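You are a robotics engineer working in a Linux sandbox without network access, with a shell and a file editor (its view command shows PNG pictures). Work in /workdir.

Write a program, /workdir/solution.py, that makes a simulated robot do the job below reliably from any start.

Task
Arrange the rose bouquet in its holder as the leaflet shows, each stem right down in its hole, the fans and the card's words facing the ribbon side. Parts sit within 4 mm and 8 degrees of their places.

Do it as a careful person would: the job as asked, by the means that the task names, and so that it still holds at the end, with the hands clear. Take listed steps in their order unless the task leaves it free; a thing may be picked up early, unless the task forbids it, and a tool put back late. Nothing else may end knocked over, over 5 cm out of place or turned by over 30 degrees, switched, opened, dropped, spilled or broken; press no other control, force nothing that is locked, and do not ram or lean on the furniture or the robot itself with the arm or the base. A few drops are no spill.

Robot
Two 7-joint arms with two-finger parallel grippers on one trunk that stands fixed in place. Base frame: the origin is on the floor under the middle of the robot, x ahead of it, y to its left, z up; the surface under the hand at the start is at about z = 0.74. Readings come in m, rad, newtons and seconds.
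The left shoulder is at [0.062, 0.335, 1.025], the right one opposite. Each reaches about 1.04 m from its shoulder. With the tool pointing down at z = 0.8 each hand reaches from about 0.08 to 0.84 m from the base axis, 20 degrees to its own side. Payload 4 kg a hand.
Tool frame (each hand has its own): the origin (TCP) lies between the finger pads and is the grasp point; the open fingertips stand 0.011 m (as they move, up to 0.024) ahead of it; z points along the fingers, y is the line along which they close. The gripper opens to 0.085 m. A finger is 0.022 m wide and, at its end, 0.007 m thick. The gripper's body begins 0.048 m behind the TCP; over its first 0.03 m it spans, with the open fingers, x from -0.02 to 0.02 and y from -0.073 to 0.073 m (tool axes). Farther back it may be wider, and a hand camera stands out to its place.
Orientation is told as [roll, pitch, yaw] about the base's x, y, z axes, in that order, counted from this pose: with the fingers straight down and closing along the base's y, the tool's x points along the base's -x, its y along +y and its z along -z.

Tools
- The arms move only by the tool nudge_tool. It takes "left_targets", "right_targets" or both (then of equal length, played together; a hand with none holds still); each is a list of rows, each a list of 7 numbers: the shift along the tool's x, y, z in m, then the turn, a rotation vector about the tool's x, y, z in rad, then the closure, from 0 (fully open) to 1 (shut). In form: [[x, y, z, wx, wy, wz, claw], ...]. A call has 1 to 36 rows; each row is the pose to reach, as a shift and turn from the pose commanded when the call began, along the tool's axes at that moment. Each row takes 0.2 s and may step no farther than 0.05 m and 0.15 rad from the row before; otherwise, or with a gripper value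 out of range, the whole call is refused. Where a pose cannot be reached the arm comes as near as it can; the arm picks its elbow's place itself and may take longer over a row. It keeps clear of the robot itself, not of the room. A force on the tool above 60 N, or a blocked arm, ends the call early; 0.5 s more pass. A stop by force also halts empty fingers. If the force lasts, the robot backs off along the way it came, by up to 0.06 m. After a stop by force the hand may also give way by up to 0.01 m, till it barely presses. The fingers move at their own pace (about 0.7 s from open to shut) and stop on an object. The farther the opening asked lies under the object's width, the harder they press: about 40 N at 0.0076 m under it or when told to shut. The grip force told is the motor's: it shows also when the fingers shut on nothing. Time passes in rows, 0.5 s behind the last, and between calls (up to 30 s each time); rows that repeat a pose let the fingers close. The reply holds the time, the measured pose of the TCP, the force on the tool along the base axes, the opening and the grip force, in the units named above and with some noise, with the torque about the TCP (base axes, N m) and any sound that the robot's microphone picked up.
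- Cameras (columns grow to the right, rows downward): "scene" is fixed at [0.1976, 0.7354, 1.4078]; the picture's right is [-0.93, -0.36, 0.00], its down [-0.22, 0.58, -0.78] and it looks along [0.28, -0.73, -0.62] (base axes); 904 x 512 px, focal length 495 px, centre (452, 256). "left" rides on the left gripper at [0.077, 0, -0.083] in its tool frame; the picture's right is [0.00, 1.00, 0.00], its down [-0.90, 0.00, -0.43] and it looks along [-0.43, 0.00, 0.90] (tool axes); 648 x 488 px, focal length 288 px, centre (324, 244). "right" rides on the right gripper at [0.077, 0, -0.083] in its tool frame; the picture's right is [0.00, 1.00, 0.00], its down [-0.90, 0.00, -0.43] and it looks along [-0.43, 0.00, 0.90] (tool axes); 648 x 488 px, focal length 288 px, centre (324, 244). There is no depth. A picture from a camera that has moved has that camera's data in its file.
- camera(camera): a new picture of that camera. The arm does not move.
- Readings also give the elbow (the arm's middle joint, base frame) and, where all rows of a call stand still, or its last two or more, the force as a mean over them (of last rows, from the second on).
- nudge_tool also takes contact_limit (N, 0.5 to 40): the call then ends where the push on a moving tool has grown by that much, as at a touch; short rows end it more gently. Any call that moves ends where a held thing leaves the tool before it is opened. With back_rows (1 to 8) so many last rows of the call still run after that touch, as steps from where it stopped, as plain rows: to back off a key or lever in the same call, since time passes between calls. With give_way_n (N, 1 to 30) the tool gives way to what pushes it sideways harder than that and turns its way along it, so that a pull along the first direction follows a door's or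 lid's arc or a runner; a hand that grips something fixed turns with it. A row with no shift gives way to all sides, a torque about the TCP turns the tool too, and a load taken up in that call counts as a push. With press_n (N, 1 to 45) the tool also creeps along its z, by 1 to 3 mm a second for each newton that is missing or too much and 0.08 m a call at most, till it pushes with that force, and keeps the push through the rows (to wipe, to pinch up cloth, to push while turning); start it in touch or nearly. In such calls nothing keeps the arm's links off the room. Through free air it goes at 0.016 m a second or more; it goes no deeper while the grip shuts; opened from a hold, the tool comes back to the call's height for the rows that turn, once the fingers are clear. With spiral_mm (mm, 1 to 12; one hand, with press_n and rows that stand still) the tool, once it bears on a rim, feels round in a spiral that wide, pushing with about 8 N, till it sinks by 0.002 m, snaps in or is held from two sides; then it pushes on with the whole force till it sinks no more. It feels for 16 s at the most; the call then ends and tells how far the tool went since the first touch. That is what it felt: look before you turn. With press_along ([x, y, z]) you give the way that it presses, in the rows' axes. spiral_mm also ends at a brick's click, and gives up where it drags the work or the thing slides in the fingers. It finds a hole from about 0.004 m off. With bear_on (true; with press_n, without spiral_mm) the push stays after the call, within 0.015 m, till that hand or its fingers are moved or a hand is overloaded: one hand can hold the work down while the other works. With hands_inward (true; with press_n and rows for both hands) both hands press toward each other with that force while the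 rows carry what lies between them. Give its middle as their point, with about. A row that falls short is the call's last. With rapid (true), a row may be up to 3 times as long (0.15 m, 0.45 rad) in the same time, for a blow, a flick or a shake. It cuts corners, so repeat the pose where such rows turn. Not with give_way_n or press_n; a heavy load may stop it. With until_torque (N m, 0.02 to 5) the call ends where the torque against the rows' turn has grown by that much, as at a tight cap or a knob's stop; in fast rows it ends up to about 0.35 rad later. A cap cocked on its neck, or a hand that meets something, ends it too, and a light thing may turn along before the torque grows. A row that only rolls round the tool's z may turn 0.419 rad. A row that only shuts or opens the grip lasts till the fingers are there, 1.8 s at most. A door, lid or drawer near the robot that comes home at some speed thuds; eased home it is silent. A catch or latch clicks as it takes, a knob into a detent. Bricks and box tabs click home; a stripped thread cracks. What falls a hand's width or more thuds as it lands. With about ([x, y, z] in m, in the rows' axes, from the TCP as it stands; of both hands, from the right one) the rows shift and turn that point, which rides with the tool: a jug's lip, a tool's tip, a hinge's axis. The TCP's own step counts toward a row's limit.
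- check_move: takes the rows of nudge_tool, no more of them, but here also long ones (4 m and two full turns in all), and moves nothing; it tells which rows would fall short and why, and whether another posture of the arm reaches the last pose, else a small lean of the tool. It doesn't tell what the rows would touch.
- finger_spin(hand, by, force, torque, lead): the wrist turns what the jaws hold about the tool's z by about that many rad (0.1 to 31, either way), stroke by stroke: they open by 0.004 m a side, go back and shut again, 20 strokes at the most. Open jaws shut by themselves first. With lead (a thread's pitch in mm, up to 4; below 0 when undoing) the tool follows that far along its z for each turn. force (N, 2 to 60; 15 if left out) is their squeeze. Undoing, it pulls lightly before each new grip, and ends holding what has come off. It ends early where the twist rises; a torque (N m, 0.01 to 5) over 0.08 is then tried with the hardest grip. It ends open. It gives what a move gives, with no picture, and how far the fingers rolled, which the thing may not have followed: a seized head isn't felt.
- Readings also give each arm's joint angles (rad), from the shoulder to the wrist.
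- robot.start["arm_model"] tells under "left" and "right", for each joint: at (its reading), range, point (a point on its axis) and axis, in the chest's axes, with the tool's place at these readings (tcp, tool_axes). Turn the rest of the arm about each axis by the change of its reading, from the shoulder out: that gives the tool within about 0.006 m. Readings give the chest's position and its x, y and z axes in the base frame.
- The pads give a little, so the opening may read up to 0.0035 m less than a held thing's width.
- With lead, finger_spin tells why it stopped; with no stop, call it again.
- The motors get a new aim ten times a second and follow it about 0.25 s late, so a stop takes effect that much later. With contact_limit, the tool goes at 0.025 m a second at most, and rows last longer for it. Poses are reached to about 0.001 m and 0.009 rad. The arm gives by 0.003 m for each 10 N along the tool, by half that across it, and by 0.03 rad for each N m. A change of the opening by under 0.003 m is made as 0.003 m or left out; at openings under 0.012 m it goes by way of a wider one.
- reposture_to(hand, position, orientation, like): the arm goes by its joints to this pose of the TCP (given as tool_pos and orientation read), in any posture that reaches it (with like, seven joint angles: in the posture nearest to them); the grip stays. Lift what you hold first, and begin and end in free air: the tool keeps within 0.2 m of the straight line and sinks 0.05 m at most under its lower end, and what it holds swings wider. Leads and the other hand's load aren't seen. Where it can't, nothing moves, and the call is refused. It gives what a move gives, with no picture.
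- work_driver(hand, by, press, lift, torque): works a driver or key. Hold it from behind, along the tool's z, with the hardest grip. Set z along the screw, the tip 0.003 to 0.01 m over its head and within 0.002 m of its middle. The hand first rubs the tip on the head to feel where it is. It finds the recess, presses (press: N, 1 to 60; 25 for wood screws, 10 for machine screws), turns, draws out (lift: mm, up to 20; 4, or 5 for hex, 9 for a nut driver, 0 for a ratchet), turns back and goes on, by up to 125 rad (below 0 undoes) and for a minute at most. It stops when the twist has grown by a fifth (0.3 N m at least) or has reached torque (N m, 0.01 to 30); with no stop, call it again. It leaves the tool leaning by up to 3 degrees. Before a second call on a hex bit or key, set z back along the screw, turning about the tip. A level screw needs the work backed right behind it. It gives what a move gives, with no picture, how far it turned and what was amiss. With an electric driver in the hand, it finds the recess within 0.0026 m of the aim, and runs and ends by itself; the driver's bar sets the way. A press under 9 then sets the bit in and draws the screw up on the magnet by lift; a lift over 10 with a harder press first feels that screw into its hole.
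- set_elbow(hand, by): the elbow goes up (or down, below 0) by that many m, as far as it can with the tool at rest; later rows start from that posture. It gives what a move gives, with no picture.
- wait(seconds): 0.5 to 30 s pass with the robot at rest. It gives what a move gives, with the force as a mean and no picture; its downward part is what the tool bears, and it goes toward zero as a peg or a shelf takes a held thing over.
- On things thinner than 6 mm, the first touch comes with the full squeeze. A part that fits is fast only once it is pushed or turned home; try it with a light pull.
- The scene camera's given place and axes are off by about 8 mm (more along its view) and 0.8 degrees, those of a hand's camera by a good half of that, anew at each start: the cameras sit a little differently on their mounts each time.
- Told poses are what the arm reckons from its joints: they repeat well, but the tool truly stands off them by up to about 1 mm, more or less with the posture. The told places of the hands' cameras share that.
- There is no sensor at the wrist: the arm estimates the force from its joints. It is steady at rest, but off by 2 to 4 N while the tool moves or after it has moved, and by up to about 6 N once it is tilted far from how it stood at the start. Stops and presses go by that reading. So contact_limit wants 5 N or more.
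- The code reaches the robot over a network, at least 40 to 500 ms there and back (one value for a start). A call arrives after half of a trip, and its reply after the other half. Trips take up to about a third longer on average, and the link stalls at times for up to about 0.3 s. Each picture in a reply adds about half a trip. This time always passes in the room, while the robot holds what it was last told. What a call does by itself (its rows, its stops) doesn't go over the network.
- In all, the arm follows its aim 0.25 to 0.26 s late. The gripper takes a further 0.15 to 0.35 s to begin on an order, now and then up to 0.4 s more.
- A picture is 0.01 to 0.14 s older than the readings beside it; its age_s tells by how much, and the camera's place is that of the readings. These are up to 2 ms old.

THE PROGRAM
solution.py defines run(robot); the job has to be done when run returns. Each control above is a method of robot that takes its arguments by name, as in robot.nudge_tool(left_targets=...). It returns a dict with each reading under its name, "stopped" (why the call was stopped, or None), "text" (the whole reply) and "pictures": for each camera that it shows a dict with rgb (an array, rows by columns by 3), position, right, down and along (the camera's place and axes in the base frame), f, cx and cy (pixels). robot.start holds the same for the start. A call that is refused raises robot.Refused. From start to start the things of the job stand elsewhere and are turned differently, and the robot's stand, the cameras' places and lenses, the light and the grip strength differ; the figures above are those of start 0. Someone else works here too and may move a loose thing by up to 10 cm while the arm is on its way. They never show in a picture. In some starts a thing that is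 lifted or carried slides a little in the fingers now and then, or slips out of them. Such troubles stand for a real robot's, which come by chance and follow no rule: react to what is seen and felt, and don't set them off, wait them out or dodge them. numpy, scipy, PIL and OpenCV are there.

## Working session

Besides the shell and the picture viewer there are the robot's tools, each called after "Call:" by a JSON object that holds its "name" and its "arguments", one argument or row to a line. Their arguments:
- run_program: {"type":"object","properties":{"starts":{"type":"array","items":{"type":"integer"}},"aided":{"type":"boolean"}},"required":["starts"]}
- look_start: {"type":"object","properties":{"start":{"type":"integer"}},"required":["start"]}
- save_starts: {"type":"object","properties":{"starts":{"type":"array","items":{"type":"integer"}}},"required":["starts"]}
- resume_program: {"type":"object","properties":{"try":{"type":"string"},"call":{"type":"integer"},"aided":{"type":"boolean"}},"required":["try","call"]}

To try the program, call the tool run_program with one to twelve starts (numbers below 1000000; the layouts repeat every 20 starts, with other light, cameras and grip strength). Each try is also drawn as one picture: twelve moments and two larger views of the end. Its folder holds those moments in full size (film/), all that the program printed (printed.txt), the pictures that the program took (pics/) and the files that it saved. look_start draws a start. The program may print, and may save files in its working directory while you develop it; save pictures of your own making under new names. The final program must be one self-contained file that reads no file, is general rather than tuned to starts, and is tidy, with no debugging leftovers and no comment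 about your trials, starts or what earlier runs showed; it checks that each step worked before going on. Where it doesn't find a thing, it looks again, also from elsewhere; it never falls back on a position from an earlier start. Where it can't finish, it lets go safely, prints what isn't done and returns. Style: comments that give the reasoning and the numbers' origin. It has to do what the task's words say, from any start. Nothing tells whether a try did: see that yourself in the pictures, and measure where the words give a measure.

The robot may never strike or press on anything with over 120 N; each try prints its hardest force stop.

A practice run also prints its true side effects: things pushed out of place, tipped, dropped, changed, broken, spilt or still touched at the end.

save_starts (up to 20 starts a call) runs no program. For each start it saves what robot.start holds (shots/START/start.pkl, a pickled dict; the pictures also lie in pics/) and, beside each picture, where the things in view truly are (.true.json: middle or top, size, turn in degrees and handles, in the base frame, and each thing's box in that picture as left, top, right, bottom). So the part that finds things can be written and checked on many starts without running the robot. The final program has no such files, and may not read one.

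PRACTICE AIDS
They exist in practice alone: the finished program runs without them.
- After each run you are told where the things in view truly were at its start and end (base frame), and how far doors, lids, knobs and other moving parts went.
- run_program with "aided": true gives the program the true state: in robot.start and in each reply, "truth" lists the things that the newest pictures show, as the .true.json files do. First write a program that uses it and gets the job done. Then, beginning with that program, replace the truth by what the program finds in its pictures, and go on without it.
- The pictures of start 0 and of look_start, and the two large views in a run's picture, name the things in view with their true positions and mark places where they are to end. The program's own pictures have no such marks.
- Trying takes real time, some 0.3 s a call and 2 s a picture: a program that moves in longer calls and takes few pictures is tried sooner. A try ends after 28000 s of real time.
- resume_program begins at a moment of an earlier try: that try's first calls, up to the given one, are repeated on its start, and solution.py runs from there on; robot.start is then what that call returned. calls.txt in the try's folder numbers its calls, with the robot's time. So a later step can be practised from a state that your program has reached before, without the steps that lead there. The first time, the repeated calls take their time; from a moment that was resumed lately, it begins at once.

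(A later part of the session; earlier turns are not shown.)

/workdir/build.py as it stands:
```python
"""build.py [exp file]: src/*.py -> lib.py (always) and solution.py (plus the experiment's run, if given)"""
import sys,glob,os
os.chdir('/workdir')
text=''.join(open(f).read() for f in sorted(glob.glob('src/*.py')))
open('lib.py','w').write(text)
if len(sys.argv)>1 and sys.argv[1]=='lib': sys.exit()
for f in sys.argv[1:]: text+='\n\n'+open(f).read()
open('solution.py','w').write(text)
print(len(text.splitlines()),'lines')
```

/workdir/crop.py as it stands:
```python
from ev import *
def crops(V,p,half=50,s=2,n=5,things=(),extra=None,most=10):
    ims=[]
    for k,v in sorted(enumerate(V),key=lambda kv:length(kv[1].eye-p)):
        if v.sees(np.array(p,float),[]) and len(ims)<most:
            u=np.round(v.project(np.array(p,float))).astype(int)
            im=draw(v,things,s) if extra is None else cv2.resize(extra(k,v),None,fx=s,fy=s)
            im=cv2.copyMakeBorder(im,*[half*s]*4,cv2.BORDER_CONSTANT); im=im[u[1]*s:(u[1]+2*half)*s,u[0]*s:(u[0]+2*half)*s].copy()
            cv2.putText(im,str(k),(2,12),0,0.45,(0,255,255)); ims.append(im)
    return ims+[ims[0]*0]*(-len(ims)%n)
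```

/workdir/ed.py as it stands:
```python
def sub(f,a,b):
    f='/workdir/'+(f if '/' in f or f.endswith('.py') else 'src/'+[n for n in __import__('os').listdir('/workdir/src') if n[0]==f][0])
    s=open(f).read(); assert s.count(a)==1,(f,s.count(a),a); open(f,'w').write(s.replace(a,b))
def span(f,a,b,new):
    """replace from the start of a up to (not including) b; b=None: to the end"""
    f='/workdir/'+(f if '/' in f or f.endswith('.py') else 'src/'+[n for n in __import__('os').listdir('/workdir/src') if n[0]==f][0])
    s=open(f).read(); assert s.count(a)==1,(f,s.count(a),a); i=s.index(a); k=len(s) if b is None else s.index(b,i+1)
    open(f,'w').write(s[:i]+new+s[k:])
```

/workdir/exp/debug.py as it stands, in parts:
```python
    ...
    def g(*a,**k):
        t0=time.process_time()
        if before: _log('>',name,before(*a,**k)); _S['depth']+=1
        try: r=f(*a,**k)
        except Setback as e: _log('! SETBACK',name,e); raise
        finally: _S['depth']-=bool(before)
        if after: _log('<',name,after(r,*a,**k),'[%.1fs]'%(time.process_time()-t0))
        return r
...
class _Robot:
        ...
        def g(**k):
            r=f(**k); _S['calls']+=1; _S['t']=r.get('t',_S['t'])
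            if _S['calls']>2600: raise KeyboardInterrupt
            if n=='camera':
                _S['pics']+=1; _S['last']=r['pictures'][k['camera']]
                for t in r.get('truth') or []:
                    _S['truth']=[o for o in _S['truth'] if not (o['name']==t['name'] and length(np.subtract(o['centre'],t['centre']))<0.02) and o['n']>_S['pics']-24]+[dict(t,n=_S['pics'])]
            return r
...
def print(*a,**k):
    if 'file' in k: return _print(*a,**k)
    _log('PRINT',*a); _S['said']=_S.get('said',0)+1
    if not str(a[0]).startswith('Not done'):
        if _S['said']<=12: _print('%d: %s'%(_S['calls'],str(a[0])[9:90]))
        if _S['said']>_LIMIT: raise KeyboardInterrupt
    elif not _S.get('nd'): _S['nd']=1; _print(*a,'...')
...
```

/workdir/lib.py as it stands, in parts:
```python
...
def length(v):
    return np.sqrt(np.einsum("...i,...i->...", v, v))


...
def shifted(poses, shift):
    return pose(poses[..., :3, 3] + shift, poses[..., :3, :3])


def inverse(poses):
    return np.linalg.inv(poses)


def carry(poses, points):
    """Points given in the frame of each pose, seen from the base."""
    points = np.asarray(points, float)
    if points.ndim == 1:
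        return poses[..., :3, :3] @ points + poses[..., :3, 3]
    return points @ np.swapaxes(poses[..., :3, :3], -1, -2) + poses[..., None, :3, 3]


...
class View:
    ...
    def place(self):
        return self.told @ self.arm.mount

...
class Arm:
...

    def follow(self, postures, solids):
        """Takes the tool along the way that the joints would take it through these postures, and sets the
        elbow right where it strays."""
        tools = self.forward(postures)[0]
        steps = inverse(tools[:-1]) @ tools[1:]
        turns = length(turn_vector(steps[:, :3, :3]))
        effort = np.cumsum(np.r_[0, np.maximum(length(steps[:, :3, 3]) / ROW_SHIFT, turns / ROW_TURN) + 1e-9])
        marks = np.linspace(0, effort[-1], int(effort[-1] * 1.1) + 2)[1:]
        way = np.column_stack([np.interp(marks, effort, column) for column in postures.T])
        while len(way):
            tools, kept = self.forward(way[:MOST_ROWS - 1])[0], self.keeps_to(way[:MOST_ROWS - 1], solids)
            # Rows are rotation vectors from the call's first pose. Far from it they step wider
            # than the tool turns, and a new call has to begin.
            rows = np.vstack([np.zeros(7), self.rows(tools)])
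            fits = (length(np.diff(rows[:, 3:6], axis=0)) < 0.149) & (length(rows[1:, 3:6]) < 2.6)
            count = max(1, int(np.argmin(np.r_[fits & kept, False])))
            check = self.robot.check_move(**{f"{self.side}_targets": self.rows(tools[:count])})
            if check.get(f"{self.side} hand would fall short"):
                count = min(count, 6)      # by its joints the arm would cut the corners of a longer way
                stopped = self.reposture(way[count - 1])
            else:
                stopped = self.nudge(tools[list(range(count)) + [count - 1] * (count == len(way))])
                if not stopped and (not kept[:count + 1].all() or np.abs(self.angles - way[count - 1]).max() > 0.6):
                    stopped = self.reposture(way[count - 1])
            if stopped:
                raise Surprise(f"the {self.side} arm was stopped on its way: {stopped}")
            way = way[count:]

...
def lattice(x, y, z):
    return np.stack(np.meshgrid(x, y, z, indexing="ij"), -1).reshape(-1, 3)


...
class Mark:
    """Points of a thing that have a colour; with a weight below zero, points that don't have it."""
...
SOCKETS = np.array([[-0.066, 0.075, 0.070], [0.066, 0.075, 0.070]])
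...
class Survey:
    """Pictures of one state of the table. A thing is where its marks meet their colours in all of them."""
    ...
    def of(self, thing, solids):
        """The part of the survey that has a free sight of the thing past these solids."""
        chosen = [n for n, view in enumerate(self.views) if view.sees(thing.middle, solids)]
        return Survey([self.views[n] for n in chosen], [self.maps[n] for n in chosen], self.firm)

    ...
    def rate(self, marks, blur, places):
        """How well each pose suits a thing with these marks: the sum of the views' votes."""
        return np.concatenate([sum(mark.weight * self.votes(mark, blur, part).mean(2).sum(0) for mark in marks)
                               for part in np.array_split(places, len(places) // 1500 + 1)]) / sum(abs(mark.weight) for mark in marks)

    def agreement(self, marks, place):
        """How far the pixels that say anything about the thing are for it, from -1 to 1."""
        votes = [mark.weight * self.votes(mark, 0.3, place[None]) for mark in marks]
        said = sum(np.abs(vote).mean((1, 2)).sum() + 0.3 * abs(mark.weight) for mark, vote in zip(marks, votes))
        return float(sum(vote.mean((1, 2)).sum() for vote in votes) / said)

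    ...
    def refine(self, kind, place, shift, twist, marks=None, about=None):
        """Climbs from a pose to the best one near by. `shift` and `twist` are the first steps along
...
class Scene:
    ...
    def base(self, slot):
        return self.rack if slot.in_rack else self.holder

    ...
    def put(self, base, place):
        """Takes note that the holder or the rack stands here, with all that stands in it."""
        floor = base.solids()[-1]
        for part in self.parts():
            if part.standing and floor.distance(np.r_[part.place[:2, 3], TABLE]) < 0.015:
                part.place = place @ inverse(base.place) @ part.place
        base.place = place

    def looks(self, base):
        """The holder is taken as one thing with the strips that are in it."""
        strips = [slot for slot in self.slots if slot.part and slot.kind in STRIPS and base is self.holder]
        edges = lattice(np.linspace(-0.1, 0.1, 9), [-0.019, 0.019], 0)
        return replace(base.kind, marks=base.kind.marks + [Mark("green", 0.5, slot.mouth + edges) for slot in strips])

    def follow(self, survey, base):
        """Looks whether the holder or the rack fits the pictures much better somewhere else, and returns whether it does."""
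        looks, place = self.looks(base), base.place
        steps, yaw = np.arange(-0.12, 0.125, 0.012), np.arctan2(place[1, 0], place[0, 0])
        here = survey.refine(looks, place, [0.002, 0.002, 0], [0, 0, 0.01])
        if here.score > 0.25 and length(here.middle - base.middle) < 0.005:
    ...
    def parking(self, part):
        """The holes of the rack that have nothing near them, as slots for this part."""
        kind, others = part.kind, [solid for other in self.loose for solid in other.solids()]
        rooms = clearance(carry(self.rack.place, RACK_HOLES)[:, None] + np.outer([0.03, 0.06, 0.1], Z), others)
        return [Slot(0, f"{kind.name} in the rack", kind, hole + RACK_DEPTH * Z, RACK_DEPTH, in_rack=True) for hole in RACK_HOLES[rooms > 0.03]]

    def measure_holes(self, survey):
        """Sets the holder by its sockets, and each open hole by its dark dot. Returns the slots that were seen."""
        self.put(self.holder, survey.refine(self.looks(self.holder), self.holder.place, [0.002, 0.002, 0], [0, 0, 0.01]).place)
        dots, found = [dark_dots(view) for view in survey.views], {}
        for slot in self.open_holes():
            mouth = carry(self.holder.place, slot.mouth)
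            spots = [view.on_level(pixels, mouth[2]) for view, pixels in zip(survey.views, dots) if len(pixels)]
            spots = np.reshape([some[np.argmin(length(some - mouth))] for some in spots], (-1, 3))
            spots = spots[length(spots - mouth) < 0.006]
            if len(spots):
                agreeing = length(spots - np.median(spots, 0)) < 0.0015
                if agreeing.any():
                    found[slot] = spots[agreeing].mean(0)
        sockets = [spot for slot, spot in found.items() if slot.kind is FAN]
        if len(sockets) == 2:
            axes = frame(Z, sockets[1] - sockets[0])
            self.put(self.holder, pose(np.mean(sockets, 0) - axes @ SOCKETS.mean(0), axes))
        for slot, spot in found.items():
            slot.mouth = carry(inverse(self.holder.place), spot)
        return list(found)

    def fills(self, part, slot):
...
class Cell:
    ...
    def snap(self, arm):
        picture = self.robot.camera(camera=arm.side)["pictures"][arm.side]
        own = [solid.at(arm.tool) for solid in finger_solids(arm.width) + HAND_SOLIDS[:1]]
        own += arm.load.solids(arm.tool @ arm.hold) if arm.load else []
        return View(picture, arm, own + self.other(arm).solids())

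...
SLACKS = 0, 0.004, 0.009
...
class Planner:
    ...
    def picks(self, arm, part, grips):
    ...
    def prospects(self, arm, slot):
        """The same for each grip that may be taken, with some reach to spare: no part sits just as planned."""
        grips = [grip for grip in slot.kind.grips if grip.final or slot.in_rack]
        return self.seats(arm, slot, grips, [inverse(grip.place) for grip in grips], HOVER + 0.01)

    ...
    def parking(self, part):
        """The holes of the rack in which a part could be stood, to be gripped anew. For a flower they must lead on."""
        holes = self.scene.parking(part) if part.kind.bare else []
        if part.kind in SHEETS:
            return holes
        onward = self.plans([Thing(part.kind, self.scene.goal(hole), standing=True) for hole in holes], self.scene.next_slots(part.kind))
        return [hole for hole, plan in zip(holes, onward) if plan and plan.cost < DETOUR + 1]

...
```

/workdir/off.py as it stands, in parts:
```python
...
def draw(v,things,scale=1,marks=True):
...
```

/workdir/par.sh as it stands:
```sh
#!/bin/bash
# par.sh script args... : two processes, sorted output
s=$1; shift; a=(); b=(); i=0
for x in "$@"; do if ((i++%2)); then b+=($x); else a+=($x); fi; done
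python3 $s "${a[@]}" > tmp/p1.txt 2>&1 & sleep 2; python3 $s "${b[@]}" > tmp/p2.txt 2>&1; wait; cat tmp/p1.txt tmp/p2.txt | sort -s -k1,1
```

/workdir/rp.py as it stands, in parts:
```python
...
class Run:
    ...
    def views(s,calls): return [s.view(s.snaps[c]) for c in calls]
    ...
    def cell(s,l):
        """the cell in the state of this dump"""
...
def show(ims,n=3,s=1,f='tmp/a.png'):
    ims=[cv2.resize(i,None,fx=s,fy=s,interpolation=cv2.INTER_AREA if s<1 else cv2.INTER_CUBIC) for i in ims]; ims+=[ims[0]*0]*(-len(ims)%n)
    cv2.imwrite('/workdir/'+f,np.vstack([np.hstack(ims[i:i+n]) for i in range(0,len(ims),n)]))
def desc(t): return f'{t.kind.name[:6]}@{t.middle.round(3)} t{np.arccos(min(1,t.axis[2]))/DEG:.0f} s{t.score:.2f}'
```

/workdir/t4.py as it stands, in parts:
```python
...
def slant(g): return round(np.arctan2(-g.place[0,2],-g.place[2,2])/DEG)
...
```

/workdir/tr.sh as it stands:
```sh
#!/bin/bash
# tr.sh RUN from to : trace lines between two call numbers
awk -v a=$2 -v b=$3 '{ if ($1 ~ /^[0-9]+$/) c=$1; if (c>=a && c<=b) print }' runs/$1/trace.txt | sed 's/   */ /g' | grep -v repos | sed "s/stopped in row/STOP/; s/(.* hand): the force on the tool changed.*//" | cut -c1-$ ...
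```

```bash
cd /workdir && ./tr.sh 024_start121 1225 1255 170; ./tr.sh 024_start123 1262 1286 170;  ./tr.sh 024_start123 1515 1540 170; grep -n "NEW\|PRINT" runs/024_start123/trace.txt | tail -40 | cut -c1-170
```

```text
1227 2170.9 < still_there True 0.00 card@[ 0.633 -0.477 0.828] t4 s0.87 err[ 0. -0.1 -0.2] tt2 [0.0s]
1228 2174.4 r nudge 6.0 [ 0.6273 -0.4796 0.9111] F [-2.1 1.5 1.7] w16.4 g0 
1229 2176.7 r nudge 6.0 [ 0.6292 -0.4792 0.8994] F [0.1 0.9 1.7] w16.4 g0 
1231 2179.5 r nudge [ 0.629 -0.4793 0.8996] F [-1.6 0. 2.2] w2.0 g20 
1232 2183.4 > gauge_stem 
1244 2203.3 < find_held 0.93 pics [1238, 1240, 1242, 1244] [0.6s]
1244 2203.3 < gauge_stem tip [ 1.8 0.1 -1.4] tilt [-0.9 0.2] card@[ 0.453 -0.307 0.948] t1 s0.00 err[-0.4 -0.5 -0.6] tt1 [1.6s]
1244 2203.3 INDUCED DROP
1245 2205.8 r nudge [ 0.4529 -0.3075 1.0211] F [-2.1 0. 1.3] w30.0 g0 
1246 2207.5 r nudge [ 0.4529 -0.3075 1.0211] F [-2. 0.1 1.3] w0.0 g22 
1247 2208.6 r wait [ 0.4529 -0.3075 1.0211] F [-2. 0. 1.3] w0.0 g21 
1248 2209.7 r wait [ 0.4529 -0.3075 1.0211] F [-2.1 0. 1.3] w0.0 g22 
1249 2210.9 r wait [ 0.4529 -0.3075 1.0211] F [-2. 0.1 1.3] w0.0 g22 
1250 2212.0 r wait [ 0.4529 -0.3075 1.0211] F [-2. 0. 1.3] w0.0 g22 
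1250 2212.0 PRINT Setback: the card is no longer in the right hand
1251 2213.1 r wait [ 0.4529 -0.3075 1.0211] F [-2.1 0.1 1.3] w0.0 g22 
1252 2214.2 r wait [ 0.4529 -0.3075 1.0211] F [-2. 0.1 1.2] w0.0 g22 
1253 2215.4 r wait [ 0.4529 -0.3074 1.0211] F [-2. 0. 1.2] w0.0 g22 
1254 2216.5 r wait [ 0.4529 -0.3075 1.0211] F [-2.1 0.1 1.2] w0.0 g22 
1254 2216.5 > survey_table 
1278 2212.0 < find_held 0.93 pics [1272, 1274, 1276, 1278] [0.6s]
1278 2212.0 < gauge_stem tip [ 0.1 -0.1 -0.5] tilt [-0.9 0.1] card@[ 0.572 -0.214 0.974] t1 s0.00 err[ 0.6 -0.8 -0.5] tt1 [1.6s]
1278 2212.0 INDUCED DROP
1279 2214.9 r nudge [ 0.5717 -0.2125 1.0466] F [ 1.2 -0.1 -0.7] w30.0 g0 
1280 2216.8 r nudge [ 0.5717 -0.2125 1.0466] F [ 1.2 -0.2 -0.7] w0.0 g35 
1281 2218.0 r wait [ 0.5717 -0.2125 1.0466] F [ 1.1 -0.3 -0.7] w0.0 g35 
1282 2219.2 r wait [ 0.5717 -0.2125 1.0466] F [ 1.1 -0.2 -0.7] w0.0 g34 
1283 2220.4 r wait [ 0.5717 -0.2125 1.0466] F [ 1.2 -0.2 -0.7] w0.0 g35 
1284 2221.6 r wait [ 0.5717 -0.2125 1.0466] F [ 1.1 -0.2 -0.7] w0.0 g34 
1284 2221.6 PRINT Setback: the card is no longer in the right hand
1285 2222.8 r wait [ 0.5717 -0.2125 1.0465] F [ 1.2 -0.2 -0.7] w0.0 g34 
1286 2224.0 r wait [ 0.5717 -0.2125 1.0466] F [ 1.2 -0.2 -0.7] w0.0 g35 
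1515 2583.0 l nudge 6.0 [0.6529 0.3108 0.9205] F [-1.2 1.1 2.2] w15.9 g0 
1517 2585.8 l nudge [0.6522 0.3104 0.9206] F [-3.6 0. 2. ] w4.1 g38 
1518 2589.5 > gauge_stem 
1532 2612.5 < find_held 0.92 pics [1526, 1528, 1530, 1532] [0.9s]
1532 2612.5 < gauge_stem tip [-0. -0.2 -0.7] tilt [1.1 0.2] fan@[0.613 0.197 1.013] t29 s0.00 [1.7s]
1532 2612.5 INDUCED DROP
1533 2615.5 l nudge [0.5785 0.1877 1.0838] F [ 0.8 2.3 -0.1] w30.0 g0 
1534 2617.4 l nudge [0.5786 0.1877 1.0838] F [ 1. 2.4 -0.1] w0.0 g35 
1535 2618.6 l wait [0.5786 0.1877 1.0838] F [ 0.9 2.4 -0.1] w0.0 g35 
1536 2619.8 l wait [0.5786 0.1877 1.0838] F [ 0.9 2.3 -0.1] w0.0 g35 
1537 2621.0 l wait [0.5786 0.1877 1.0838] F [ 0.9 2.3 -0.1] w0.0 g34 
1538 2622.2 l wait [0.5786 0.1877 1.0838] F [ 1. 2.4 -0.1] w0.0 g34 
1538 2622.2 PRINT Setback: the fan is no longer in the left hand
1539 2623.3 l wait [0.5786 0.1877 1.0838] F [ 0.9 2.3 -0.2] w0.0 g35 
1540 2624.6 l wait [0.5786 0.1877 1.0838] F [ 1. 2.4 -0.1] w0.0 g34 
12:                    NEW tall @[0.594 0.259 0.789] t0 s0.89 err[-0.2 -0.8 -0.7] tt0
13:                    NEW mediu@[0.52  0.256 0.779] t0 s0.91 err[-0.1 -1.4 -0.6] tt0
14:                    NEW low s@[0.446 0.252 0.769] t0 s0.94 err[ 0.1 -1.  -0.6] tt0
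15:                    NEW fan@[0.701 0.212 0.843] t5 s0.85
16:                    NEW fan@[0.658 0.318 0.843] t2 s0.73
17:                    NEW card@[ 0.678 -0.36   0.828] t3 s0.89 err[ 1.5 -0.6 -0.1] tt2
18:                    NEW red r@[ 0.528 -0.359  0.802] t2 s0.94 err[ 1.3 -1.  -0. ] tt2
19:                    NEW red r@[ 0.605 -0.282  0.802] t2 s0.96 err[ 1.1 -1.2 -0. ] tt2
20:                    NEW pink @[ 0.451 -0.281  0.802] t2 s0.94 err[ 0.7 -1.  -0. ] tt2
21:                    NEW white@[ 0.528 -0.281  0.802] t2 s0.74 err[ 1.3 -0.8 -0. ] tt2
22:                    NEW red r@[ 0.623 -0.174  0.763] t83 s0.91 err[ 3.2 -1.1 -0.3] tt83
23:                    NEW white@[ 0.491 -0.209  0.769] t87 s0.92 err[1.7 0.8 0.7] tt89
24:                    NEW pink @[ 0.411 -0.192  0.756] t82 s0.87 err[-1.1 -2.8 -0.2] tt84
25:                    NEW white@[ 0.529 -0.484  0.757] t82 s0.93 err[-1.4 -3.1  1.5] tt83
26:                    NEW red r@[ 0.643 -0.397  0.765] t80 s0.92 err[-0.1  0.6  1.6] tt83
27:                    NEW eucal@[ 0.732 -0.362  0.757] t92 s0.80 err[ 0.6 -6.3  1.5] tt92
28:                    NEW eucal@[ 0.726 -0.134  0.755] t94 s0.51 err[-0.4 -1.2 -0. ] tt92 [15.1s]
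38:                    NEW mediu@[0.52  0.256 0.779] t0 s0.89 err[-0.1 -1.3 -0.8] tt0
39:                    NEW low s@[0.446 0.252 0.769] t0 s0.92 err[ 0.1 -0.8 -0.8] tt0 [0.1s]
68:                    NEW tall @[0.594 0.259 0.789] t0 s0.87 err[-0.2 -0.8 -0.8] tt0
69:                    NEW mediu@[0.52  0.256 0.779] t0 s0.92 err[-0.1 -1.3 -0.8] tt0 [0.1s]
98:                    NEW tall @[0.594 0.259 0.789] t0 s0.88 err[-0.3 -0.8 -0.9] tt0 [0.2s]
556:1066 1885.4  PRINT Setback: the eucalyptus sprig is no longer in the right hand
570:                    NEW eucal@[ 0.728 -0.376  0.757] t96 s0.75 err[ 1.7 -4.2 -1. ] tt93 [3.1s]
650:1284 2221.6  PRINT Setback: the card is no longer in the right hand
668:                    NEW card@[ 0.529 -0.278  0.775] t93 s0.97 err[ 0.9 -0.7 -1.8] tt92 [3.0s]
758:1538 2622.2  PRINT Setback: the fan is no longer in the left hand
796:                    NEW fan@[0.557 0.043 0.814] t50 s0.71 [0.9s]
819:1808 2971.7  PRINT Setback: no part for the fan in socket 1 can be gripped
828:1873 3053.3  PRINT Setback: no part for the fan in socket 1 can be gripped
837:1938 3137.6  PRINT Setback: no part for the fan in socket 1 can be gripped
848:2007 3222.8  PRINT Setback: no part for the fan in socket 1 can be gripped
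868:2145 3388.0  PRINT Setback: no part for the fan in socket 1 can be gripped
886:2277 3541.5  PRINT Setback: no part for the fan in socket 1 can be gripped
898:2346 3624.4  PRINT Setback: no part for the fan in socket 1 can be gripped
913:                    NEW fan@[0.471 0.005 0.843] t4 s0.70 [3.0s]
937:2518 3833.7  PRINT Setback: the fingers shut to 0 mm on the fan
942:                    NEW fan@[0.495 0.04  0.79 ] t145 s0.72 [0.9s]
945:2532 3854.2  PRINT Setback: no part for the fan in socket 1 can be gripped
954:2597 3930.5  PRINT Setback: no part for the fan in socket 1 can be gripped
```

```bash
cd /workdir && cat > seatstat.py <<'EOF'
import sys,re
for run in sys.argv[1:]:
    out=[]; cur=None; ind=False
    for line in open(f'runs/{run}/trace.txt'):
        if 'INDUCED' in line: ind=True
        m=re.search(r'> seat (\w+) (\w+)',line)
        if m: cur=[m.group(1)[:3]+('*' if ind else ''),0,line.split()[0]]; ind=False
        if cur and 'nudge 6.0' in line and 'STOP' in line: cur[1]+=1
        m=re.search(r'let_go off \[(.*)\]',line)
        if cur and m: out.append(f"{cur[0]}{'['+str(cur[1])+'@'+cur[2]+']' if cur[1] else ''}:{float(m.group(1).split()[2]):.0f}"); cur=None
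        if cur and 'SETBACK seat' in line: out.append(f"{cur[0]}[{cur[1]}@{cur[2]}]:FAIL"); cur=None
    print(run[4:],' '.join(out))
EOF
python3 seatstat.py 024_start{116,117,118,119,121,123}; ./tr.sh 024_start117 1345 1425 150 | cut -c1-150 | head -60
```

```text
start116 low:-1 med:-0 tal:-2 pin:-1 whi:-0 pin:-1 red:-2 red:-2 whi:-1 whi:2 red:-4 red:-2 euc:-10 euc:4 euc:-3 car:-2 fan:-3 fan:-2
start117 low:0 med:0 tal:1 pin:1 whi:0 pin:0 whi:0 whi:-1 red:-2 red:-1 red:-3 red:-3 euc:7 euc:2 euc:-4 car[0@1361]:FAIL car:0 fan:-4 fan:-3
start118 low:1 med:11 tal:1 pin:-0 whi:0 pin:-3 red:-1 red:-1 whi:-2 whi:-1 red:0 red:-6 euc:6 euc:0 euc:-6 car:-5 fan:-2 fan:-4
start119 low:-0 med:-0 tal:0 pin:-0 whi:-0 pin:-10 red:-1 red:-2 whi:-4 whi:0 red:-1 red:-2 euc:-4 euc:2 euc:-4 car:-4 fan:-4
start121 low:0 med:0 tal:-0 pin:-1 pin:-1 whi:1 red:-2 red:-1 whi*:-1 whi:-1 red:-2 red:-4 euc:6 euc:0 euc:-2
start123 low:1 med:-0 tal:0 pin*:0 whi:-3 pin:1 red*:-2 red:-0 whi:-1 whi*:-4 red:-0 red:-2 euc:4 euc:7 car*:0 car:-4 fan*:-4
1345 2252.4 r nudge [ 0.6215 -0.3154 0.8983] F [-0.6 0.5 0.7] w2.1 g34 
1346 2255.9 > gauge_stem 
1361 2279.1 < find_held 0.93 pics [1355, 1357, 1359, 1361] [0.6s]
1361 2279.1 < gauge_stem tip [-0.2 0.3 1. ] tilt [0. 0.5] card@[ 0.53 -0.346 0.948] t15 s0.00 err[-1.1 0.2 0.3] tt15 [3.0s]
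1361 2279.1 > seat card in hole 3 of the back row goal [0.5467 0.0714 0.794 ]
1368 2294.4 < follow holder moved False 0.10 pics [1368] [0.2s]
1369 2300.3 r nudge 6.0 [0.5449 0.0668 0.9865] F [-1.7 -0.4 -1.6] w2.1 g34 
1370 2301.3 r nudge 6.0 [0.5454 0.068 0.9877] F [-1.2 -0.2 -1.3] w2.1 g34 
1372 2307.1 r nudge 6.0 [0.5455 0.0674 0.9676] F [-0.1 2.7 1.5] w2.1 g34 STOP 21 
1375 2312.7 r nudge 6.0 [0.5484 0.0674 0.9776] F [-0.2 0.7 -1. ] w2.1 g34 STOP 11 
1378 2317.3 r nudge 6.0 [0.5469 0.0701 0.9802] F [-0.7 0.5 -0.8] w2.1 g34 STOP 8 
1381 2323.8 r nudge 6.0 [0.5443 0.0702 0.9703] F [-0.3 1.5 1.8] w2.1 g34 STOP 19 
1384 2329.0 r nudge 6.0 [0.5427 0.0677 0.9798] F [-1.8 0.2 0.6] w2.1 g34 STOP 9 
1387 2334.4 r nudge 6.0 [0.5437 0.0656 0.9751] F [ 0.7 0.1 -0.2] w2.1 g34 STOP 14 
1390 2339.3 r nudge 6.0 [0.5467 0.0655 0.9792] F [-1. 0.7 -0.8] w2.1 g35 STOP 10 
1392 2345.4 ! SETBACK seat the card in hole 3 of the back row did not go down
1392 2345.4 PRINT Setback: the card in hole 3 of the back row did not go down
1392 2345.4 > inspect right
1401 2356.5 < follow holder moved True 0.35 pics [1395, 1398, 1401] [0.4s]
1410 2366.3 < follow holder moved False 0.36 pics [1404, 1407, 1410] [0.1s]
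1410 2366.3 < measure_holes holde@[0.507 0.062 0.775] t0 s0.62 err[-0.2 -0.3 -0. ] tt0 14:[ 1.6 -0.1] 15:[ 0.1 -0. ] 16:[-0.1 -0. ] [0.1s]
1410 2366.3 > gauge_stem 
1425 2389.3 < find_held 0.93 pics [1419, 1421, 1423, 1425] [0.7s]
1425 2389.3 < gauge_stem tip [0.5 0.2 1. ] tilt [-0.4 -0.1] card@[ 0.539 -0.215 0.987] t15 s0.00 err[-0.7 -0.4 0.1] tt15 [1.4s]
1425 2389.3 > seat card in hole 3 of the back row goal [0.5477 0.063 0.794 ]
```

```bash
cd /workdir && grep -h "measure_holes" runs/024_start117/trace.txt | cut -c1-190 | tail -8; grep -h "follow holder moved True" runs/024*/trace.txt | cut -c1-150; for r in 116 118 119 121 123; do grep -h "measure_holes" runs/024_start$r/trace.txt | sed -E 's/.*s([0-9.-]+) err\[([^]]*)\].*/\1 \2/' | awk '{e=sqrt($2*$2+$3*$3); printf "%.1f ", e}'; echo; done; ./tr.sh 024_start118 1470 1500 150 | cut -c1-150
```

```text
1017 1704.5   < measure_holes holde@[0.507 0.061 0.775] t0 s0.62 err[-0.3 -0.9 -0. ] tt0 13:[0.2 0. ] 14:[-0.   0.1] 15:[-0.1 -0. ] 16:[ 0.1 -0. ] [0.1s]
1079 1809.5   < measure_holes holde@[0.506 0.061 0.775] t0 s0.62 err[-0.5 -0.6 -0. ] tt0 12:[1.2 0.4] 14:[1.2 0.2] 15:[-0.1  0. ] 16:[0.1 0. ] [0.1s]
1263 2116.0   < measure_holes holde@[0.507 0.062 0.775] t0 s0.62 err[-0.2 -0.4 -0. ] tt0 12:[ 1.8 -0.2] 14:[ 1.7 -0.2] 15:[-0.1  0. ] 16:[0.1 0. ] [0.1s]
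1327 2227.3   < measure_holes holde@[0.506 0.07  0.775] t0 s0.62 err[-1.   8.1 -0. ] tt0 16:[ 1.4 -5.7] [0.1s]
1410 2366.3   < measure_holes holde@[0.507 0.062 0.775] t0 s0.62 err[-0.2 -0.3 -0. ] tt0 14:[ 1.6 -0.1] 15:[ 0.1 -0. ] 16:[-0.1 -0. ] [0.1s]
1452 2438.1   < measure_holes holde@[0.506 0.061 0.775] t0 s0.62 err[-0.8 -1.2 -0. ] tt0 15:[ 0.1 -0. ] 16:[-0.1 -0. ] [0.1s]
1520 2548.5   < measure_holes holde@[0.507 0.06  0.775] t0 s0.62 err[ 0.2 -1.9 -0. ] tt0 16:[-1.3 -0.7] [0.1s]
1589 2662.7   < measure_holes holde@[0.507 0.061 0.775] t0 s0.62 err[ 0.  -0.9 -0. ] tt0  [0.1s]
1401 2356.5   < follow holder moved True 0.35 pics [1395, 1398, 1401] [0.4s]
1.2 0.9 0.9 0.2 0.2 1.0 0.5 0.2 0.3 0.1 0.4 0.4 0.1 0.1 0.1 0.5 1.5 0.8 
1.1 1.0 1.0 1.4 1.6 1.6 1.8 1.7 1.3 1.4 1.3 1.2 1.0 0.9 1.4 0.6 1.0 1.5 
1.5 1.4 1.5 0.8 1.1 0.9 0.7 0.8 0.9 0.7 1.2 1.0 0.9 0.5 0.9 1.0 1.0 
2.1 1.6 1.5 0.6 0.8 0.6 0.2 0.4 0.2 0.2 0.1 0.4 0.4 0.5 0.4 
0.7 0.5 0.6 0.7 0.8 1.1 0.8 1.4 1.2 1.1 1.1 1.1 1.3 1.3 1.2 1.0 0.5 0.7 1.9 
1478 2546.7 < still_there True 0.00 fan@[0.54 0.153 0.843] t2 s0.86 [0.1s]
1479 2550.4 l nudge 6.0 [0.5373 0.1509 0.9342] F [ 1.1 -3.3 -0.7] w16.4 g0 
1480 2552.7 l nudge 6.0 [0.5368 0.152 0.9224] F [ 1.6 -1. 1.8] w16.4 g0 
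1482 2555.4 l nudge [0.537 0.152 0.9226] F [ 2.4 -1. 1.8] w4.0 g33 
1483 2559.1 > gauge_stem 
1495 2576.7 < find_held 0.00 pics [1489, 1491, 1493, 1495] [0.8s]
1495 2576.7 ! SETBACK gauge_stem the stem of the fan is not to be seen in the hand
1495 2576.7 PRINT Setback: the stem of the fan is not to be seen in the hand
1495 2576.7 > gauge_stem 
```

```bash
cd /workdir && cat > tmp/h1.py <<'EOF'
import sys; sys.path.insert(0,'/workdir')
from crop import *
r=Run('024_start117'); l=r.get('holder',1327); c=r.cell(l); V=r.of(l); sc=c.scene
s=Survey(V); looks=sc.looks(sc.holder); p=sc.holder.place
for dy in np.arange(-0.012,0.0121,0.002): print(round(dy,3),s.rate(looks.marks,2.5,shifted(p,dy*Y)[None]).round(3),s.rate(looks.marks,1,shifted(p,dy*Y)[None]).round(3),[round(float(s.rate([m],1,shifted(p,dy*Y)[None])[0]),2) for m in looks.marks])
for i in range(4): print(s.refine(looks,p,[0.002,0.002,0],[0,0,0.01]).place[:3,3]-p[:3,3])
show([draw(v,[sc.holder],1) for v in V],3,0.8)
EOF
python3 tmp/h1.py
```

```text
-0.012 [0.289] [0.298] [0.59, -0.39, -0.37, 0.54, -0.14, -1.02, 0.11, 0.77, 1.68]
-0.01 [0.287] [0.31] [0.64, -0.35, -0.34, 0.56, -0.11, -0.89, 0.06, 0.73, 1.63]
-0.008 [0.294] [0.319] [0.64, -0.31, -0.29, 0.63, -0.1, -0.67, -0.05, 0.66, 1.65]
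-0.006 [0.291] [0.315] [0.6, -0.38, -0.22, 0.67, -0.1, -0.25, -0.12, 0.76, 1.64]
-0.004 [0.297] [0.362] [0.61, -0.38, -0.2, 0.65, -0.12, 0.15, -0.04, 0.93, 1.73]
-0.002 [0.298] [0.362] [0.65, -0.41, -0.21, 0.59, -0.09, 0.75, 0.03, 0.89, 1.61]
0.0 [0.303] [0.368] [0.73, -0.48, -0.21, 0.56, -0.05, 0.94, -0.08, 0.91, 1.69]
0.002 [0.302] [0.356] [0.73, -0.46, -0.26, 0.56, 0.01, 0.58, -0.14, 0.87, 1.72]
0.004 [0.309] [0.347] [0.7, -0.43, -0.31, 0.62, 0.06, 0.15, -0.02, 0.84, 1.6]
0.006 [0.305] [0.326] [0.65, -0.47, -0.32, 0.63, 0.07, -0.16, 0.04, 0.77, 1.62]
0.008 [0.308] [0.34] [0.65, -0.4, -0.35, 0.63, 0.09, -0.51, 0.06, 0.78, 1.69]
0.01 [0.303] [0.325] [0.62, -0.33, -0.41, 0.59, 0.13, -0.76, 0.03, 0.68, 1.7]
0.012 [0.297] [0.306] [0.61, -0.31, -0.45, 0.58, 0.15, -1.26, 0.1, 0.6, 1.62]
[-0.0008  0.0085  0.    ]
[ 0.0002 -0.0008  0.    ]
[-0.0008  0.0085 -0.    ]
[-0.0008  0.0085  0.    ]
```

View /workdir/tmp/a.png

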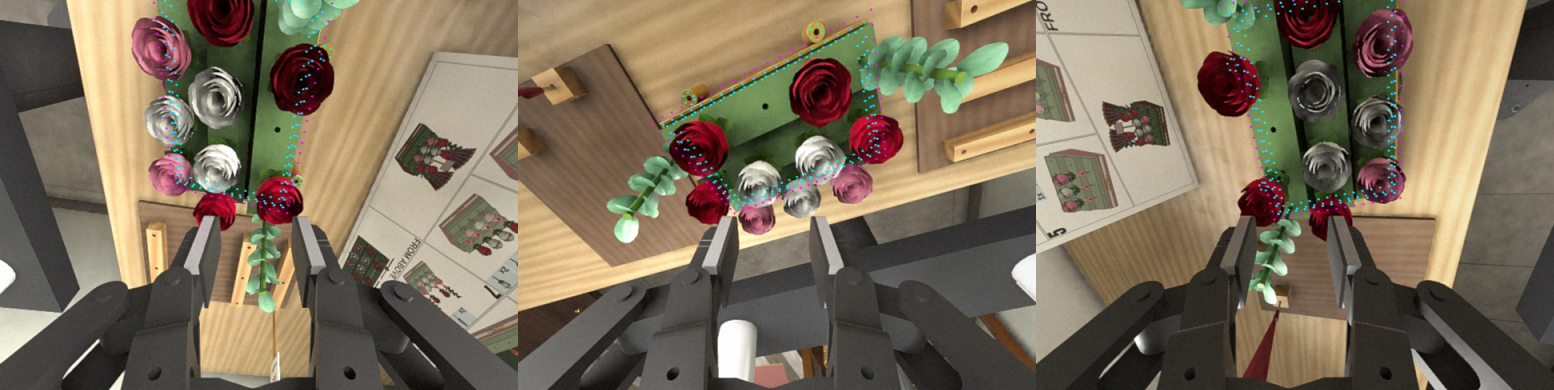

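```bash
cd /workdir && python3 - <<'EOF'
from ed import *
span('f','    def looks(self, base):','    def follow(self','''    def looks(self, base):
        """The holder is taken as one thing with the strips in it, and with the roses, which hide much of it."""
        filled = [slot for slot in self.slots if slot.part and base is self.holder]
        edges = lattice(np.linspace(-0.1, 0.1, 9), [-0.019, 0.019], 0)
        marks = [Mark("green", 0.5, slot.mouth + edges) for slot in filled if slot.kind in STRIPS]
        for kind in ROSES:
            heads = [carry(inverse(base.place) @ slot.part.place, kind.marks[0].points[::3]) for slot in filled if slot.kind is kind]
            marks += [Mark(kind.marks[0].colour, 0.3 * len(heads), np.vstack(heads))] if heads else []
        return replace(base.kind, marks=base.kind.marks + marks)

''')
sub('f','''axes @ SOCKETS.mean(0), axes))
''','''axes @ SOCKETS.mean(0), axes))
        elif found:
            shifts = [spot - carry(self.holder.place, slot.mouth) for slot, spot in found.items()]
            self.put(self.holder, shifted(self.holder.place, np.median(shifts, 0)))
''')
sub('f','"""Sets the holder by its sockets, and each open hole by its dark dot.','"""Sets the holder by its sockets or other holes, and each open hole by its dark dot.')
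EOF
python3 build.py lib; cat > tmp/h2.py <<'EOF'
import sys; sys.path.insert(0,'/workdir')
from crop import *
for name in sys.argv[1:]:
    r=Run(name); out=[]; one=[]
    for l in r.all('holder'):
        if len(l['views'])>4 or not l['state']['slots'][6][1]: continue
        c=r.cell(l); V=r.of(l); sc=c.scene; s=Survey(V); tr=[t for t in r.truth if 'holder' in t['name']]
        if not tr: continue
        sc0=s.agreement(sc.looks(sc.holder).marks,sc.holder.place); mv=sc.follow(s,sc.holder)
        if len(V)==1: one.append('%.2f%s'%(sc0,'M'*bool(mv))); continue
        seen=sc.measure_holes(s); out.append('%.2f%s/%.1f/%d'%(sc0,'M'*bool(mv),1e3*length(sc.holder.place[:2,3]-tr[-1]['centre'][:2]),len(seen)))
    print(name,*out,'|',*one)
EOF
./par.sh tmp/h2.py 024_start{116,117,118,119}; cat > tmp/f1.py <<'EOF'
import sys; sys.path.insert(0,'/workdir')
from crop import *
r=Run('024_start119'); l=r.get('stock',1587); V=r.of(l); c=r.cell(r.get('choose',1587)); sc=c.scene; p=sc.loose[0]; print(desc(p),p.place, sc.leaflet.place[:3,3], [s.place[:3,3] for s in sc.stands])
show(crops(V,carry(p.place,0.09*Z),110,1,5,[p],most=5),5,1.5)
P=Planner(c)
for sl in SLACKS:
    P.slack=sl
    for arm in (c.left,c.right):
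        pk=P.picks(arm,p,p.kind.grips); print(sl,arm.side,[(slant(g),g.final,round(v.cost,1)) for g,v in pk.items()])
holes=P.parking(p); print(len(holes),[len(P.prospects(c.left,h)) for h in holes],[len([g for g in P.prospects(c.left,h) if not g.final]) for h in holes])
EOF
python3 tmp/f1.py
```

```text
024_start116 0.65/0.2/10 0.11/1.3/3 0.60/0.3/9 0.59/0.2/8 0.61/0.4/7 0.25/0.5/0 0.48/2.1/5 0.60/0.4/6 0.55/0.1/5 0.34/0.8/2 0.40/0.6/1 0.18/3.1/1 0.57/0.1/4 0.33/2.2/0 0.54/0.1/3 0.54/0.6/2 0.49/0.8/1 0.53/1.7/0 | 0.51 0.14 0.34 0.39 0.41 0.48 0.02 0.34 0.49 0.28 0.42
024_start117 0.32/0.4/2 0.59/0.9/7 0.33/1.4/0 0.54/0.9/5 0.55/0.9/4 0.55/0.8/4 0.05/12.9/0 0.18/0.9/0 0.54/0.4/4 0.24/1.5/0 0.53/0.6/3 0.46/8.2/0 0.46/8.4/0 0.55/1.5/2 0.47/0.8/1 0.54/1.4/0 | 0.23 0.21 0.34 0.34 0.22 0.37 0.44 0.43 0.39
024_start118 0.60/1.3/9 0.15/3.6/0 0.55/0.4/7 0.27/4.6/0 0.62/1.4/8 0.59/1.3/7 0.30/0.4/1 0.57/1.3/6 0.38/1.3/3 0.58/1.0/5 0.43/0.8/4 0.01/18.0/0 0.57/1.8/3 0.19/2.5/0 0.54/1.4/3 0.49/0.6/2 0.52/1.3/1 0.47/1.5/0 | 0.46 0.40 0.17 0.43 0.31 0.30 0.46 0.47 0.44 0.35
024_start119 0.63/0.8/10 0.28/0.4/3 0.38/0.9/6 0.58/0.8/9 0.33/2.4/1 0.40/1.0/4 0.30/1.5/0 0.58/0.7/8 0.56/1.2/7 0.23/0.4/3 0.56/1.0/6 0.52/1.0/5 0.29/1.9/0 0.26/2.2/1 0.54/0.6/4 0.36/1.2/1 0.54/0.9/3 0.51/1.0/2 0.42/1.9/0 0.50/1.0/2 | 0.49 0.36 0.32 0.41 0.24 0.44 0.36 0.28 0.47 0.44
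fan@[0.693 0.306 0.747] t95 s0.91 [[ 0.0309  0.0876  0.9957  0.5636]
 [ 0.9995  0.0053 -0.0315  0.3097]
 [-0.0081  0.9961 -0.0874  0.7585]
 [ 0.      0.      0.      1.    ]] [0.7282 0.0993 0.74  ] [array([0.6101, 0.3517, 0.7585]), array([0.6458, 0.2456, 0.7588])]
0 left [(0, False, np.float64(0.0))]
0 right []
0.004 left [(0, False, np.float64(0.0))]
0.004 right []
0.009 left [(0, False, np.float64(0.0))]
0.009 right []
12 [38, 68, 84, 28, 54, 72, 28, 48, 48, 14, 32, 48] [2, 6, 4, 4, 6, 0, 4, 4, 0, 4, 0, 0]
```

View /workdir/tmp/a.png

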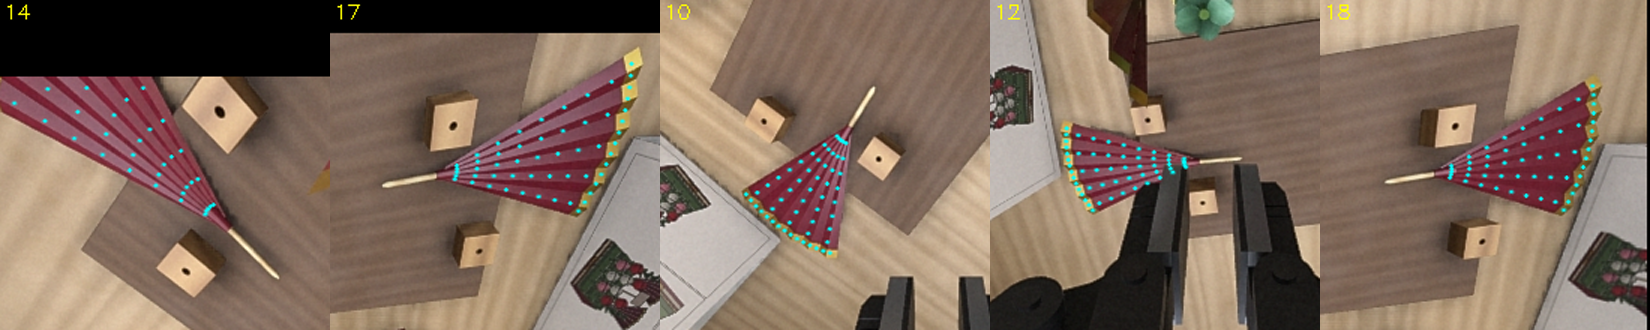

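```bash
cd /workdir && ./tr.sh 024_start123 1540 1812 150 | cut -c1-150 | grep -v nudge | head -40; cat > tmp/f2.py <<'EOF'
import sys; sys.path.insert(0,'/workdir')
from crop import *
r=Run('024_start123'); l=r.get('stock',1540); V=r.of(l); print(r.cell(l).scene.table.place[:3,3],[v.call for v in V])
r2=Run('024_start121'); l=r2.get('stock',1256); V2=r2.of(l); print(r2.cell(l).scene.table.place[:3,3],[t for t in V2[-1].snap['truth'] if 'card' in t['name']][-1:])
show([bgr(v.rgb) for v in V[10:16]]+[bgr(r.views([1532])[0].rgb),bgr(r2.views([1244])[0].rgb),bgr(V2[1].rgb)],3,0.8)
EOF
python3 tmp/f2.py
```

```text
1540 2624.6 l wait [0.5786 0.1877 1.0838] F [ 1. 2.4 -0.1] w0.0 g34 
1541 2625.8 l wait [0.5786 0.1877 1.0838] F [ 0.8 2.4 -0.1] w0.0 g34 
1542 2626.9 l wait [0.5785 0.1877 1.0838] F [ 0.9 2.3 -0.1] w0.0 g35 
1542 2626.9 > survey_table 
1614 2700.3 < follow rack moved False 0.87 pics [1545, 1548, 1551, 1554, 1557, 1560, 1566, 1569, 1572, 1575, 1581, 1587, 1590, 1593, 1596, 1599, 1602,
1614 2700.3 < follow holder moved False 0.32 pics [1545, 1548, 1551, 1554, 1557, 1560, 1566, 1569, 1572, 1575, 1581, 1587, 1590, 1593, 1596, 1599, 160
1614 2700.3 > take_stock pics [1545, 1548, 1551, 1554, 1557, 1560, 1566, 1569, 1572, 1575, 1581, 1587, 1590, 1593, 1596, 1599, 1602, 1608, 1611, 1614]
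1614 2700.3 < take_stock 1 loose
 fan@[0.7 0.21 0.843] t6 s0.89 [4.1s]
1677 2769.5 < follow rack moved False 0.74 pics [1617, 1620, 1623, 1626, 1629, 1632, 1635, 1638, 1641, 1644, 1647, 1650, 1653, 1656, 1659, 1662, 1665,
1677 2769.5 < follow holder moved False 0.27 pics [1617, 1620, 1623, 1626, 1629, 1632, 1635, 1638, 1641, 1644, 1647, 1650, 1653, 1656, 1659, 1662, 166
1677 2769.5 > take_stock pics [1617, 1620, 1623, 1626, 1629, 1632, 1635, 1638, 1641, 1644, 1647, 1650, 1653, 1656, 1659, 1662, 1665, 1668, 1671, 1677]
1677 2769.5 < take_stock 1 loose
 fan@[0.702 0.213 0.843] t4 s0.84 [3.6s]
1743 2846.0 < follow rack moved False 0.84 pics [1680, 1683, 1686, 1689, 1692, 1695, 1698, 1701, 1707, 1710, 1713, 1716, 1719, 1722, 1725, 1728, 1731,
1743 2846.0 < follow holder moved False 0.32 pics [1680, 1683, 1686, 1689, 1692, 1695, 1698, 1701, 1707, 1710, 1713, 1716, 1719, 1722, 1725, 1728, 173
1743 2846.0 > take_stock pics [1680, 1683, 1686, 1689, 1692, 1695, 1698, 1701, 1707, 1710, 1713, 1716, 1719, 1722, 1725, 1728, 1731, 1737, 1740, 1743]
1743 2846.0 < take_stock 1 loose
 fan@[0.7 0.211 0.843] t6 s0.86 [3.6s]
1743 2846.0 > choose 1
1743 2846.0 < choose left fan@[0.7 0.211 0.843] t6 s0.86 slant 15 w0.004 cost 1.4 -> fan in socket 2 [1.0s]
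1743 2846.0 > inspect left
1755 2869.1 < follow holder moved False 0.15 pics [1746, 1749, 1755] [0.4s]
1755 2869.1 < measure_holes holde@[ 0.543 -0.001 0.775] t0 s0.47 err[-0.6 -0.4 0. ] tt0 15:[0.4 0. ] 16:[-0.4 0. ] [0.1s]
1755 2869.1 > look_closely left fan@[0.7 0.211 0.843] t6 s0.86
1764 2883.2 > take_stock pics [1758, 1761, 1764]
1764 2883.2 < take_stock 2 loose
 fan@[0.699 0.209 0.843] t7 s0.76
 NEW fan@[0.557 0.043 0.814] t50 s0.71 [0.9s]
1764 2883.2 > choose 1
1764 2883.2 < choose left fan@[0.699 0.209 0.843] t7 s0.76 slant 15 w0.004 cost 1.4 -> fan in socket 2 [0.6s]
1764 2883.2 > pick fan [0.6905 0.2156 0.922 ]
1774 2900.1 < still_there True 0.00 fan@[0.699 0.209 0.843] t7 s0.76 [0.1s]
1779 2912.7 > gauge_stem 
1793 2935.6 < find_held 0.93 pics [1787, 1789, 1791, 1793] [0.9s]
1793 2935.6 < gauge_stem tip [ 2.1 0.7 -0.3] tilt [-2.4 -1.3] fan@[0.642 0.208 1.046] t17 s0.00 [2.2s]
1793 2935.6 > seat fan in socket 2 goal [ 0.4852 -0.0822 0.78 ]
1800 2948.0 < follow holder moved False 0.11 pics [1800] [0.2s]
1806 2967.2 > let_go off [-0.1 0.3 -4.2] mm
1808 2971.7 > choose 1
[ 0.3572 -0.7718  0.74  ] [1545, 1548, 1551, 1554, 1557, 1560, 1566, 1569, 1572, 1575, 1581, 1587, 1590, 1593, 1596, 1599, 1602, 1608, 1611, 1614]
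[ 0.3108 -0.8719  0.74  ] [{'name': 'card pick', 'centre': [0.209, -0.353, 0.003], 'size': [0.056, 0.005, 0.16], 'yaw': 21.0, 'tilt': 90, 'foot_top_z': [-0.001, 0.006], 'n': 261}]
```

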